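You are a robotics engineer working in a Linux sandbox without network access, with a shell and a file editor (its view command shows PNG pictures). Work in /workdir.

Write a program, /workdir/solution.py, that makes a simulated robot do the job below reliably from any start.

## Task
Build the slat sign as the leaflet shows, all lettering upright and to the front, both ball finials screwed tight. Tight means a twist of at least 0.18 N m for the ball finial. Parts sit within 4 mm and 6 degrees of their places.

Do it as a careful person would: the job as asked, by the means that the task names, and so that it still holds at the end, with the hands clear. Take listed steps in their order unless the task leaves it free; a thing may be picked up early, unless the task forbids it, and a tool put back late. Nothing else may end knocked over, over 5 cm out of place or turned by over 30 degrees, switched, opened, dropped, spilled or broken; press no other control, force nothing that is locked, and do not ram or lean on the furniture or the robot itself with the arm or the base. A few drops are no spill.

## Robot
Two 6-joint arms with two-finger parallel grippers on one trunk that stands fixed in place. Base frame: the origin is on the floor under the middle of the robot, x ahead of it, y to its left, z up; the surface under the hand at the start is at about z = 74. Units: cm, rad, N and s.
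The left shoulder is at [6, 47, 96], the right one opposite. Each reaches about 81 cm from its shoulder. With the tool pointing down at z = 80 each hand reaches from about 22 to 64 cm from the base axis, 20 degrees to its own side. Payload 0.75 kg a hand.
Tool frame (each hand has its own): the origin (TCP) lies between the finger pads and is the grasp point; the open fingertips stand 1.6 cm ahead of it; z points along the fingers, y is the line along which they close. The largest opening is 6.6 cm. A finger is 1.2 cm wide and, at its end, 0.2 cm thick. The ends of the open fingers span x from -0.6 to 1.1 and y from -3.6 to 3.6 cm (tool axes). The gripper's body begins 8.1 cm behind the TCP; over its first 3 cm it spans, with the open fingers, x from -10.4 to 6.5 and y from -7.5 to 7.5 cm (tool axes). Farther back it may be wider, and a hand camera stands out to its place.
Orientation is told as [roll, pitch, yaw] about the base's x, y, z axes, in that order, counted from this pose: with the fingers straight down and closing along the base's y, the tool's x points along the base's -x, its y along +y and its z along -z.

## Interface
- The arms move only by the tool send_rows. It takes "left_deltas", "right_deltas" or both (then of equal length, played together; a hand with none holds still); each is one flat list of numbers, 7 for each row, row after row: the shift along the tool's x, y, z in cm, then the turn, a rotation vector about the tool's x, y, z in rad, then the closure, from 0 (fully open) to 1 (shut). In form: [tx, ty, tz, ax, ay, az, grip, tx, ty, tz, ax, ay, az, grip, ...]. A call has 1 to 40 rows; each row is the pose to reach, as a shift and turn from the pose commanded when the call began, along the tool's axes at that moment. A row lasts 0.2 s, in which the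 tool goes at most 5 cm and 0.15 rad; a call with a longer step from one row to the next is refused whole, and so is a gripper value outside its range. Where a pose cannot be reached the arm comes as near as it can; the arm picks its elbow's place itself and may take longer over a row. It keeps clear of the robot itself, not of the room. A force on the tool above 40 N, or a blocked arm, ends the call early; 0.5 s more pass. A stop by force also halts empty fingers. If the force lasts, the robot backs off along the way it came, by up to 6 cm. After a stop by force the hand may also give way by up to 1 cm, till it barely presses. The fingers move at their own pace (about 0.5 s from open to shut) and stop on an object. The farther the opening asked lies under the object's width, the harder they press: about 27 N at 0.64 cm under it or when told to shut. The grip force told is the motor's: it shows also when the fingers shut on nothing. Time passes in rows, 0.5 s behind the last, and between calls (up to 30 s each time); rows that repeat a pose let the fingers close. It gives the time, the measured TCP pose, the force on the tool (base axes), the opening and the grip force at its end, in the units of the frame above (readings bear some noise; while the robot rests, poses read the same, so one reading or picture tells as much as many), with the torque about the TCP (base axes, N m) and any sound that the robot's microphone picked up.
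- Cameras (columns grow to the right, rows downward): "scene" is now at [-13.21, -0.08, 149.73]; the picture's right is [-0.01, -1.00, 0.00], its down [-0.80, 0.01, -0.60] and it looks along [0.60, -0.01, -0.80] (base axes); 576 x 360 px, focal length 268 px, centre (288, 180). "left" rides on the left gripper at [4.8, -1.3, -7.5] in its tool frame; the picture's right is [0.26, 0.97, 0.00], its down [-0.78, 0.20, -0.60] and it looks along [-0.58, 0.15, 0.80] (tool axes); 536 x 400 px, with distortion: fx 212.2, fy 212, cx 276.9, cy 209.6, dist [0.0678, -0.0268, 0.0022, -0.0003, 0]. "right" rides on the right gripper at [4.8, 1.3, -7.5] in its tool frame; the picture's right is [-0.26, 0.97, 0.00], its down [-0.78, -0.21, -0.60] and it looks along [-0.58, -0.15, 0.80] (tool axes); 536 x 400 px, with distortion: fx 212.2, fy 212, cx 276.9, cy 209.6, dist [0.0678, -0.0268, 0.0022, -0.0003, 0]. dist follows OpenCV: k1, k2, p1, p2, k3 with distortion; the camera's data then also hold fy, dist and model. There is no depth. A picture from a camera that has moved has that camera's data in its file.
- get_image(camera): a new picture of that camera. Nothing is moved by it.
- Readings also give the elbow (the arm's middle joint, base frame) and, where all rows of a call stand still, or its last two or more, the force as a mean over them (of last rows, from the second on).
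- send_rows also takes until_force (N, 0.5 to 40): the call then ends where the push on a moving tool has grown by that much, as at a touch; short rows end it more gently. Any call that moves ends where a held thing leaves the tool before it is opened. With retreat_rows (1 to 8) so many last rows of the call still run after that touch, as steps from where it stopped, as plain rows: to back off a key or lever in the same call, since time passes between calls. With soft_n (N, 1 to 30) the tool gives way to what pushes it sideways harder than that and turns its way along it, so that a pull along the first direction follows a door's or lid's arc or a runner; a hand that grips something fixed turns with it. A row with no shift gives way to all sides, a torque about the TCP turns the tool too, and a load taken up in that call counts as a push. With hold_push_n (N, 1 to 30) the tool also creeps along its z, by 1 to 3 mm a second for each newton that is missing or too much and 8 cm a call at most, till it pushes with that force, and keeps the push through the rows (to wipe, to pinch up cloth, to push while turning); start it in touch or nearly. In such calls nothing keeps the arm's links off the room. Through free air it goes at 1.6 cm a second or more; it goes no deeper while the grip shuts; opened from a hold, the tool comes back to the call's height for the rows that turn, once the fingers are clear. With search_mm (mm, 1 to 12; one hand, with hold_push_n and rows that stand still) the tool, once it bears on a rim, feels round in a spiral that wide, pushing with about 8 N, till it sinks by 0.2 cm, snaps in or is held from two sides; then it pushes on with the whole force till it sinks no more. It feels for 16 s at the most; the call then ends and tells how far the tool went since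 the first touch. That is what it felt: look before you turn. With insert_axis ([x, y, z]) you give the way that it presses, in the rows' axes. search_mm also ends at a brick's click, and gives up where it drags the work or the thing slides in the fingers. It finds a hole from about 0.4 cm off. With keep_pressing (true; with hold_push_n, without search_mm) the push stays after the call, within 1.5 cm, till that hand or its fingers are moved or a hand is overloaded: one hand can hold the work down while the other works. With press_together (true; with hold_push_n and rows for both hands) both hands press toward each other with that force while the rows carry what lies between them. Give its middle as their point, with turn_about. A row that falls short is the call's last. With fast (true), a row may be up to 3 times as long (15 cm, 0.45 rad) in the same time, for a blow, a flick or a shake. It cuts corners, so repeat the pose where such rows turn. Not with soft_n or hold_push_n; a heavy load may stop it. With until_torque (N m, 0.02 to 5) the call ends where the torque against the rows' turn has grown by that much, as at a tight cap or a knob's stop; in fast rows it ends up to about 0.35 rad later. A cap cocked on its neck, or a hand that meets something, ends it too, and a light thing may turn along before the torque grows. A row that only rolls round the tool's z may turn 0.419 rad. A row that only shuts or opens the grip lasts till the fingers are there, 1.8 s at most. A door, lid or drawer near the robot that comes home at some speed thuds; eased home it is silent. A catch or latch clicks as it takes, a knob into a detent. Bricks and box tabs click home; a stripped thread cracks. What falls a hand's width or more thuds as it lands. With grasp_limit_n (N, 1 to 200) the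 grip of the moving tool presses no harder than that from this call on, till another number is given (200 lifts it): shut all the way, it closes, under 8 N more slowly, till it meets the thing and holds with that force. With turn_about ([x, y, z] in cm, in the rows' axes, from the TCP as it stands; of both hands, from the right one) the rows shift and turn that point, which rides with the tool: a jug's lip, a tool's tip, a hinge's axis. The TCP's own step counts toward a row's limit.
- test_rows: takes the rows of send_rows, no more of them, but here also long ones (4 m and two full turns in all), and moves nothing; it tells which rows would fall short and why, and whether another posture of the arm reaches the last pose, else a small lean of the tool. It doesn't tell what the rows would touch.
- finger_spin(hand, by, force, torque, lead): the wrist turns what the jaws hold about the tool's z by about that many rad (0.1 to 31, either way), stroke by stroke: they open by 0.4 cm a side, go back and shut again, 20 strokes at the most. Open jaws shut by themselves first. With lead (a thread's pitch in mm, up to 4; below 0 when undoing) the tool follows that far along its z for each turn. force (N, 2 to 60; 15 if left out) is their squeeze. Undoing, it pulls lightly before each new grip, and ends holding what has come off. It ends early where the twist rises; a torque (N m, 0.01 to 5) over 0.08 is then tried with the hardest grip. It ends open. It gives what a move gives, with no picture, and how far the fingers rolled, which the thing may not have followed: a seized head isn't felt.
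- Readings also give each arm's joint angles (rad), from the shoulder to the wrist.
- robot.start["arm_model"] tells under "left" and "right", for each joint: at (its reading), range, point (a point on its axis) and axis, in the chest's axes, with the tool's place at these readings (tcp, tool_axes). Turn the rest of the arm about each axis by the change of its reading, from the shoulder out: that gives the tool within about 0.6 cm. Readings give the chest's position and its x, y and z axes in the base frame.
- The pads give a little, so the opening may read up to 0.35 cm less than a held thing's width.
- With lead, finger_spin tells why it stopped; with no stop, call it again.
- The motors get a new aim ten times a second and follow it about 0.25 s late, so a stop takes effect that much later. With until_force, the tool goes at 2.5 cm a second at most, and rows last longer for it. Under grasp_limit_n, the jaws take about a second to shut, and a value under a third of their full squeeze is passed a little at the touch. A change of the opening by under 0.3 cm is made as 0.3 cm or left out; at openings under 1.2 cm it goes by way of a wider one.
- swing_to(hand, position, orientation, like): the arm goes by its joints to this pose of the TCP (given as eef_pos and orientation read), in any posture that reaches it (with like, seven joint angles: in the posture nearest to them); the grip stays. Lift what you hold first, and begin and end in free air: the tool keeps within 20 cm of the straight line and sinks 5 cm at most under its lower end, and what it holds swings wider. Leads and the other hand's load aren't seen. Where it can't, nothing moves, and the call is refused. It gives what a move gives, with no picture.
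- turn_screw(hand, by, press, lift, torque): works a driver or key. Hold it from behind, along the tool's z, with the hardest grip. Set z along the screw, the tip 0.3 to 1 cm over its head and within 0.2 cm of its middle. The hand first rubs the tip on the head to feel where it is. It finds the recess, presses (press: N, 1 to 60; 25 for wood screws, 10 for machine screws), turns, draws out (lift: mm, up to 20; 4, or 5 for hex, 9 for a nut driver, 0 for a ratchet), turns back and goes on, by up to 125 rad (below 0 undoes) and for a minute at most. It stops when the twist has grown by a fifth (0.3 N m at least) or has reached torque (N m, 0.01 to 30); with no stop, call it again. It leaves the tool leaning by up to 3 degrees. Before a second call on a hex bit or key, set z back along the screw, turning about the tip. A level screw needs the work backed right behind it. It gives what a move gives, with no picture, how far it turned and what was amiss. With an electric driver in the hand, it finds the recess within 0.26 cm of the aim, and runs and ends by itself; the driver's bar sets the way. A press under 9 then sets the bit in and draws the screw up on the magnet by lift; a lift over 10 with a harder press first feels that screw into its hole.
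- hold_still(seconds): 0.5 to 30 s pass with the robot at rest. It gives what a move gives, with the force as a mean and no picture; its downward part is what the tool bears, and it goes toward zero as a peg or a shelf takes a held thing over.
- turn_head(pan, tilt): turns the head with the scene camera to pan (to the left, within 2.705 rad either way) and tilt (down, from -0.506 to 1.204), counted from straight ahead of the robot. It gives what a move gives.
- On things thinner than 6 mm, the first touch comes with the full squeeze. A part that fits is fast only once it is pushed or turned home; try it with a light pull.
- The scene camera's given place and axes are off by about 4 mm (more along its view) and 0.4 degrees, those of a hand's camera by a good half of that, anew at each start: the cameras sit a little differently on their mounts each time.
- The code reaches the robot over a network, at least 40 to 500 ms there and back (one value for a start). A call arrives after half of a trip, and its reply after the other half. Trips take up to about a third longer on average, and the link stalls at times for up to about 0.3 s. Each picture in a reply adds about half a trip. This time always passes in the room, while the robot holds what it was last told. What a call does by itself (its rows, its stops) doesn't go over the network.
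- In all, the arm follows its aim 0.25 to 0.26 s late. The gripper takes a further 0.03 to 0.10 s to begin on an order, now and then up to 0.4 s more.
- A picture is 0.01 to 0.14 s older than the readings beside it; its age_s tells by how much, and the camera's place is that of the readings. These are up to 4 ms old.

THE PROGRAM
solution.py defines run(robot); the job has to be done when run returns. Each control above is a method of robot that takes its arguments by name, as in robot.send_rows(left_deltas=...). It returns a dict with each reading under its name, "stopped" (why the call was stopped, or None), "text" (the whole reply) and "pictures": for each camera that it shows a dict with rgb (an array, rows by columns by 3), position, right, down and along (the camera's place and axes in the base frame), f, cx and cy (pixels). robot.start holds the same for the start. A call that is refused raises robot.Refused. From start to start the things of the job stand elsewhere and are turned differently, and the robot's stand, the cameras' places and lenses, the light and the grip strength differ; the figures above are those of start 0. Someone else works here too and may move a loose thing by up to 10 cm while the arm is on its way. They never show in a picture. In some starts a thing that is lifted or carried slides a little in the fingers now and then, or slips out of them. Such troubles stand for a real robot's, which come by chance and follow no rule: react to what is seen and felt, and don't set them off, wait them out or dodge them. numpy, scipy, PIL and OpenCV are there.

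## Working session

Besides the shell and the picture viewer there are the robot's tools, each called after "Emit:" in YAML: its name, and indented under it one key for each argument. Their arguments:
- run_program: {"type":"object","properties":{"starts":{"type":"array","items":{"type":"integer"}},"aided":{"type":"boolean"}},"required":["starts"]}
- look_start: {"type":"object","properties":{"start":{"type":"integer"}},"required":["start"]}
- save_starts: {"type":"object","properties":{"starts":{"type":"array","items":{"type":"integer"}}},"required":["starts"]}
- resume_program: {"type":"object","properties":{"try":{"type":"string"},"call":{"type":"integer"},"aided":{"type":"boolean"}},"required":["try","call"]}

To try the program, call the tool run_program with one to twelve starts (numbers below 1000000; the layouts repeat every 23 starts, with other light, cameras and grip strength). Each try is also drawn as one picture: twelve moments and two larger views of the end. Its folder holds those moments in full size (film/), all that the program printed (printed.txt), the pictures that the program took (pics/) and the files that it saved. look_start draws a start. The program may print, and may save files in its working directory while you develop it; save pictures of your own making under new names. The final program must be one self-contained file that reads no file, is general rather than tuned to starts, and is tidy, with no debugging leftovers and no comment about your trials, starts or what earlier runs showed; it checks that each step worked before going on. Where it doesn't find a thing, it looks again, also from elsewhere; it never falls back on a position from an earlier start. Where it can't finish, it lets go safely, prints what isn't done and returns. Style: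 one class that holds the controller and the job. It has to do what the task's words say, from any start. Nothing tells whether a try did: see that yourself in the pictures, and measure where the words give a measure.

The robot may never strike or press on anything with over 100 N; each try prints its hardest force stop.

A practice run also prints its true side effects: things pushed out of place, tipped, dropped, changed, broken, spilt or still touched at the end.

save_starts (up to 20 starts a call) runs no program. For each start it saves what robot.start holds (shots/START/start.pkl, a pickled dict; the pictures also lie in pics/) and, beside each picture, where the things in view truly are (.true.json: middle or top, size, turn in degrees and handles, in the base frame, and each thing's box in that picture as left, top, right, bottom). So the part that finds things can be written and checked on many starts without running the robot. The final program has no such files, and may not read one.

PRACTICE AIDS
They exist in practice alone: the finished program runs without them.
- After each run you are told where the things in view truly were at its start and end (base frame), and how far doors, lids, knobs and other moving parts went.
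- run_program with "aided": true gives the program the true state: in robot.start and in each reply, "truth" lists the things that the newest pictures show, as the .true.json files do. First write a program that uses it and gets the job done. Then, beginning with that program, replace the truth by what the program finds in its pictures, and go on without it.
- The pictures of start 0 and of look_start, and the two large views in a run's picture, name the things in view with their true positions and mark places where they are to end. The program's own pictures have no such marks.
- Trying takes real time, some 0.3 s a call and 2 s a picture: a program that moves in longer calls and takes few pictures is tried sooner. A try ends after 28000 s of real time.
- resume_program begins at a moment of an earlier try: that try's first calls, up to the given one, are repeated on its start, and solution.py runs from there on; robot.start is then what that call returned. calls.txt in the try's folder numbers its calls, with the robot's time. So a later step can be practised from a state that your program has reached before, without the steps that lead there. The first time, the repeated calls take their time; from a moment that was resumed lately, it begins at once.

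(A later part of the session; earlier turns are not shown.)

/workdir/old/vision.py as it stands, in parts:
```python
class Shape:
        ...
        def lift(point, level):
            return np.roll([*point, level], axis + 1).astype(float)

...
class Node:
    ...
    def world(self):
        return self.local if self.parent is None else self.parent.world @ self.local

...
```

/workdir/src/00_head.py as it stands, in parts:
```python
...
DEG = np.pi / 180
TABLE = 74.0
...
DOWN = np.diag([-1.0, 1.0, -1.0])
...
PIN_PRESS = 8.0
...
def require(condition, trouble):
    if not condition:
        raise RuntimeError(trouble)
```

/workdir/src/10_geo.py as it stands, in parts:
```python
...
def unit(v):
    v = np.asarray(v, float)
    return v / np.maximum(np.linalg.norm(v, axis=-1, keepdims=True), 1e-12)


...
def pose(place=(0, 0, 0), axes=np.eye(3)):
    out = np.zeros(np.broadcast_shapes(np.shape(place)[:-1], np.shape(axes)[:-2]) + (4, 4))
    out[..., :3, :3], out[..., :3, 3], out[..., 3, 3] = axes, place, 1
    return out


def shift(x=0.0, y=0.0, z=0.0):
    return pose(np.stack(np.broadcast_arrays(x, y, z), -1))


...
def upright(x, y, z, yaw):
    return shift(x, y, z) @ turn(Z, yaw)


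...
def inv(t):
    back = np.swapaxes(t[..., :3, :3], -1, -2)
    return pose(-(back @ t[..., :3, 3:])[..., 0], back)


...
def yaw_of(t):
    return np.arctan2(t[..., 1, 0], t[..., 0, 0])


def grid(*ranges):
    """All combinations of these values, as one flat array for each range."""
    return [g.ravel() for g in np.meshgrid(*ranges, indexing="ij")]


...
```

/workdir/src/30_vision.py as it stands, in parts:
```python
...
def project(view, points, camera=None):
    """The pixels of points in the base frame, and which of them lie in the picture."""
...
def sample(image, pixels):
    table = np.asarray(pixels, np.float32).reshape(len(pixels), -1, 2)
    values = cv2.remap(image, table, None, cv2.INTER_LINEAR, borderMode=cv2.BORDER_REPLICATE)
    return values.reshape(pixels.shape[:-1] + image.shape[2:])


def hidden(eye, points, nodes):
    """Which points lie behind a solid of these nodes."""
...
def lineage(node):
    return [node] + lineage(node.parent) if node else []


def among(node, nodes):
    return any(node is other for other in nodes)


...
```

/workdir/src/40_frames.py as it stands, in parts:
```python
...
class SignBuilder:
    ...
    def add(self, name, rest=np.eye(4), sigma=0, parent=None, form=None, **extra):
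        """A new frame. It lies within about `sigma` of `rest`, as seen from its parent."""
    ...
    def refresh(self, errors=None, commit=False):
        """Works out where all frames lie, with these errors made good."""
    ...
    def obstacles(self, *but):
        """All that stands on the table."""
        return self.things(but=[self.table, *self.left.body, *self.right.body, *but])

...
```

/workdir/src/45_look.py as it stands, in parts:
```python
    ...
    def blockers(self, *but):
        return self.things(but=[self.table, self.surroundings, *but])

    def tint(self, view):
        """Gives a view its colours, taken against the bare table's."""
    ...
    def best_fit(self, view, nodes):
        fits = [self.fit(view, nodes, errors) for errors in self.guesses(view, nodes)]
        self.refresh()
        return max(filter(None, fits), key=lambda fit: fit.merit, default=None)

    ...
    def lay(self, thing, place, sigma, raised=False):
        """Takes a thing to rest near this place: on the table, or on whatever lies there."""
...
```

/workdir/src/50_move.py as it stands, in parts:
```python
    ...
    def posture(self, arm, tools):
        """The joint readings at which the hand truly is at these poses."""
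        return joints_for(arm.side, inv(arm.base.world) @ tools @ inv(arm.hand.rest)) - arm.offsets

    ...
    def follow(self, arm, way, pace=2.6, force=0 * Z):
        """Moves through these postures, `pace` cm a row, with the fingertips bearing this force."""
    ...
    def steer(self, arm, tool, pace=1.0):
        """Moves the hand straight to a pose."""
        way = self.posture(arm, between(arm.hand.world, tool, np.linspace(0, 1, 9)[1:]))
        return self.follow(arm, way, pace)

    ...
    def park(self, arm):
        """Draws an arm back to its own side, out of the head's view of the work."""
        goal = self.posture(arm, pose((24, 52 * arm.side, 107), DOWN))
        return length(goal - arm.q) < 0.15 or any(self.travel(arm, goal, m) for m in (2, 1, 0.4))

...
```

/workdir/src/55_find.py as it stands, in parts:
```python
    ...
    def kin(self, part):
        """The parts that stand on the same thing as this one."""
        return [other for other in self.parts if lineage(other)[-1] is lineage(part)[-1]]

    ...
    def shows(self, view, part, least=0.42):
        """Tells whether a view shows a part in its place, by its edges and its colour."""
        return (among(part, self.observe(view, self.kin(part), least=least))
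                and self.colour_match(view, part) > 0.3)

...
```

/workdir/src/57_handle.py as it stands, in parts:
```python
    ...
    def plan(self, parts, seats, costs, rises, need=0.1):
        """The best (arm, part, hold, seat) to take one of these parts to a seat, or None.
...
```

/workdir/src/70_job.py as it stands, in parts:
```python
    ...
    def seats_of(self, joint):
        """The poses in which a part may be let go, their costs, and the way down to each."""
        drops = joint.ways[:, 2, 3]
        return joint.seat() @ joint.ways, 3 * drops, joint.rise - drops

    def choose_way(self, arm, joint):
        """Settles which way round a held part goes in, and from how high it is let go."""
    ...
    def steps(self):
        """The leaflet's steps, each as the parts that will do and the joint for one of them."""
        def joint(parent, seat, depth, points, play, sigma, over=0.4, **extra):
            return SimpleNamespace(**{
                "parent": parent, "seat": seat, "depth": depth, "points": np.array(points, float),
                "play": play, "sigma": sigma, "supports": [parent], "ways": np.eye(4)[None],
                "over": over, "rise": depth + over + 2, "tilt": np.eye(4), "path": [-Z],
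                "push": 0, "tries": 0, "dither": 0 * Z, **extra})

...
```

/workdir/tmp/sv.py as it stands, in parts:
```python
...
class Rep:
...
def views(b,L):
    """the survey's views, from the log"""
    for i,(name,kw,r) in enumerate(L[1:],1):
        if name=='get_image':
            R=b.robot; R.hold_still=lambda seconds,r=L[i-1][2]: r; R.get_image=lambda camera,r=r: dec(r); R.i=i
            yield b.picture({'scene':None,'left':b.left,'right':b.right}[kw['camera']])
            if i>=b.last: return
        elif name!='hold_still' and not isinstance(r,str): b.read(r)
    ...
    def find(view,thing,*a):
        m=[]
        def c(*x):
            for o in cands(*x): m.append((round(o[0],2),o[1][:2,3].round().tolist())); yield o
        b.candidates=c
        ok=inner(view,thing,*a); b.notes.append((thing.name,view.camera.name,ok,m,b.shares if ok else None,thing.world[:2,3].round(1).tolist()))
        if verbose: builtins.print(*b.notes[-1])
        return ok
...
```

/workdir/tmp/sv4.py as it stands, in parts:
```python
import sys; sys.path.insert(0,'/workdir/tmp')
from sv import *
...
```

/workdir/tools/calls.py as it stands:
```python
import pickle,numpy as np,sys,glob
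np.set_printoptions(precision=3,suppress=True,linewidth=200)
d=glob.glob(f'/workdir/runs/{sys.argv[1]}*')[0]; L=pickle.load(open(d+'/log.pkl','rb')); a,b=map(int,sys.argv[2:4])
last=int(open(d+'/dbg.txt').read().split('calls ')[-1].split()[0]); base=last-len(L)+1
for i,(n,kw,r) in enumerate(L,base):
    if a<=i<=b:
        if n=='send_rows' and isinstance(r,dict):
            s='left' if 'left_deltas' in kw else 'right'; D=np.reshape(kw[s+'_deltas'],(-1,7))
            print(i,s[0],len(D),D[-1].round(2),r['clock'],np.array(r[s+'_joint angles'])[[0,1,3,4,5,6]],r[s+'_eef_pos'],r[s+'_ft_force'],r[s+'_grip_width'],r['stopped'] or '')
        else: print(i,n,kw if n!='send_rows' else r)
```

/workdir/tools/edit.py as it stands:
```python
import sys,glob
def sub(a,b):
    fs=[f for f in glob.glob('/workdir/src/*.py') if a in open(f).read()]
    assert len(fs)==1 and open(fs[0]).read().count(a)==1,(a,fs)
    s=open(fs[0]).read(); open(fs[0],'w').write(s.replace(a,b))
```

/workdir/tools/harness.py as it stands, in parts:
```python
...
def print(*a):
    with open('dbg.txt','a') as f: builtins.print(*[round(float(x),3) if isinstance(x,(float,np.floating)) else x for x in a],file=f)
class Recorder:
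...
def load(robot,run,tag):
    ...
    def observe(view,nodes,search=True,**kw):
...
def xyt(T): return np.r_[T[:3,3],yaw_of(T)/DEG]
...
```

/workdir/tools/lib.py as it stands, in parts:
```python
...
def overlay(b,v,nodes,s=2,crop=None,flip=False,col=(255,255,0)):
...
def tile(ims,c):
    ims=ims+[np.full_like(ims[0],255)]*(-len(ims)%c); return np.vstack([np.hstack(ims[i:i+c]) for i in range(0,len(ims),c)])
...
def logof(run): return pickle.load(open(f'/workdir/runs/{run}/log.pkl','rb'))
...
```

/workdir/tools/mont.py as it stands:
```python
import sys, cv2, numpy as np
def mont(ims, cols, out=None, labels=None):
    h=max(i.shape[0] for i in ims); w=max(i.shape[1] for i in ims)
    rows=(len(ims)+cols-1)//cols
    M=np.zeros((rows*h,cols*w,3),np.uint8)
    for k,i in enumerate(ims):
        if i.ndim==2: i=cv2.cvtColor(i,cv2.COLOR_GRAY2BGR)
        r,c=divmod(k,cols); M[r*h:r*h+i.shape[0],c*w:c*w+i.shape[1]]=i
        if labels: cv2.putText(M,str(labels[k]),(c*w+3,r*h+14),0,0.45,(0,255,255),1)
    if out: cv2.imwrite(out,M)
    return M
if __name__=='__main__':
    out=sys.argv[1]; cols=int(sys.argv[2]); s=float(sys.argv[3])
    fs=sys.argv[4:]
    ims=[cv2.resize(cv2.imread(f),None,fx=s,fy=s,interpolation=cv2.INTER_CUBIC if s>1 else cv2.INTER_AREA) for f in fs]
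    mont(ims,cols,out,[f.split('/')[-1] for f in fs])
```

```bash
cd /workdir; cat > tmp/ed.py <<'E'
import sys; sys.path.insert(0,'/workdir/tools')
from edit import sub
sub('''            "stances": np.eye(4)[None], "holds": [], **extra})''','''            "stances": np.eye(4)[None], "holds": [], "home": None, **extra})''')
sub('''        self.scene = self.add("scene", sigma=[0.4, 0.4, 0.6] + [0.007] * 3, parent=self.head)''',
'''        self.scene = self.add("scene", sigma=[0.4, 0.4, 0.6] + [0.007] * 3, parent=self.head,
                              table=[])''')
sub('''        arm.camera = self.add(name, parent=arm.mount)''','''        arm.camera = self.add(name, parent=arm.mount, table=[])''')
sub('''        """Gives a view its colours, taken against the bare table's."""
        if view.tints is None:
            points = np.stack(grid(np.arange(20, 70, 1.5), np.arange(-50, 34, 1.5), TABLE), 1)
            pixels, shown = project(view, points)
            shown[shown] = ~hidden(view.camera.world[:3, 3], points[shown], self.blockers())
            pixels = pixels[shown] if shown.sum() > 20 else pixels
            logs = np.log((view.image + 8) / (np.median(sample(view.image, pixels), 0) + 8))
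''','''        """Gives a view its colours, taken against the bare table's as its camera has seen it."""
        if view.tints is None:
            points = np.stack(grid(np.arange(20, 70, 1.5), np.arange(-50, 34, 1.5), TABLE), 1)
            pixels, shown = project(view, points)
            shown[shown] = ~hidden(view.camera.world[:3, 3], points[shown], self.obstacles()
                                   + self.left.body + self.right.body)
            view.camera.table.append(sample(view.image, pixels)[shown])
            logs = np.log((view.image + 8) / (np.median(np.concatenate(view.camera.table), 0) + 8))
''')
sub('''            if part.parent and len(self.kin(part)) > 1 and not self.observe(view, self.kin(part)):
                self.find(view, lineage(part)[-1], 12)
''','''            in_stock = part.parent and (len(self.kin(part)) > 1 or not part.home)
            if in_stock and not self.observe(view, self.kin(part)):
                self.find(view, lineage(part)[-1], 12)
''')
sub('''            elif stance[2, 2] > 0.99 or among(thing, self.slats):
''','''            elif among(thing, self.racks) and thing.known:
                sectors = np.arange(-52, 53, 3).reshape(-1, 4) * DEG + yaw_of(thing.world)
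                yield from ((stance, yaws) for yaws in sectors)
            elif stance[2, 2] > 0.99 or among(thing, self.slats):
''')
sub('''        self.choose_way(arm, joint)
        joint.flip''','''        self.park(arm.other)
        self.choose_way(arm, joint)
        joint.flip''')
sub('''            self.steer(arm, shift(z=0.4) @ goal @ inv(part.world) @ arm.hand.world)
''','''            self.steer(arm, shift(z=0.4) @ goal @ inv(part.world) @ arm.hand.world)
            require(not self.reply["stopped"], f"the {part.name} met something on its way")
''')
sub('''            self.follow(arm, path, 0.7, friction * unit(goal - start) - PIN_PRESS * Z)
''','''            press = PIN_PRESS - np.clip(self.reply[arm.name + "_ft_force"][2] - 12, 0, 10)
            self.follow(arm, path, 0.7, friction * unit(goal - start) - press * Z)
''')
E
python tmp/ed.py; awk 'length>100 && !/#D$/' src/*.py
cat > tmp/t2.py <<'E'
import sys; sys.path.insert(0,'/workdir/tmp')
from sv import *
run='059_start140'; L=logof(run); b=load(run,'trouble244'); b.robot=Rep(L); b.last=260
for c in(b.scene,b.left.camera,b.right.camera): c.table=[]
for v in views(b,L[:25]): b.tint(v)
b.last=260; post=b.part; cov=b.cov.copy(); keep=vars(b.post_rack).copy()
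for view in views(b,L[244:261]):
    t=time.time(); ok=b.find(view,b.post_rack,12)
    builtins.print(view.camera.name,ok,b.shares,xyt(b.post_rack.world),xyt(post.world),ok and b.shows(view,post,0.5),round(time.time()-t))
    vars(b.post_rack).update(keep); b.cov=cov.copy(); b.refresh()
    if b.robot.i>15: break
E
python tmp/t2.py 2>&1 | cut -c1-200
```

```text
Traceback (most recent call last):
  File "/workdir/tmp/t2.py", line 8, in <module>
    t=time.time(); ok=b.find(view,b.post_rack,12)
                      ~~~~~~^^^^^^^^^^^^^^^^^^^^^
  File "solution", line 1161, in find
  File "solution", line 1140, in candidates
  File "solution", line 1120, in attitudes
ValueError: cannot reshape array of size 35 into shape (4)
```

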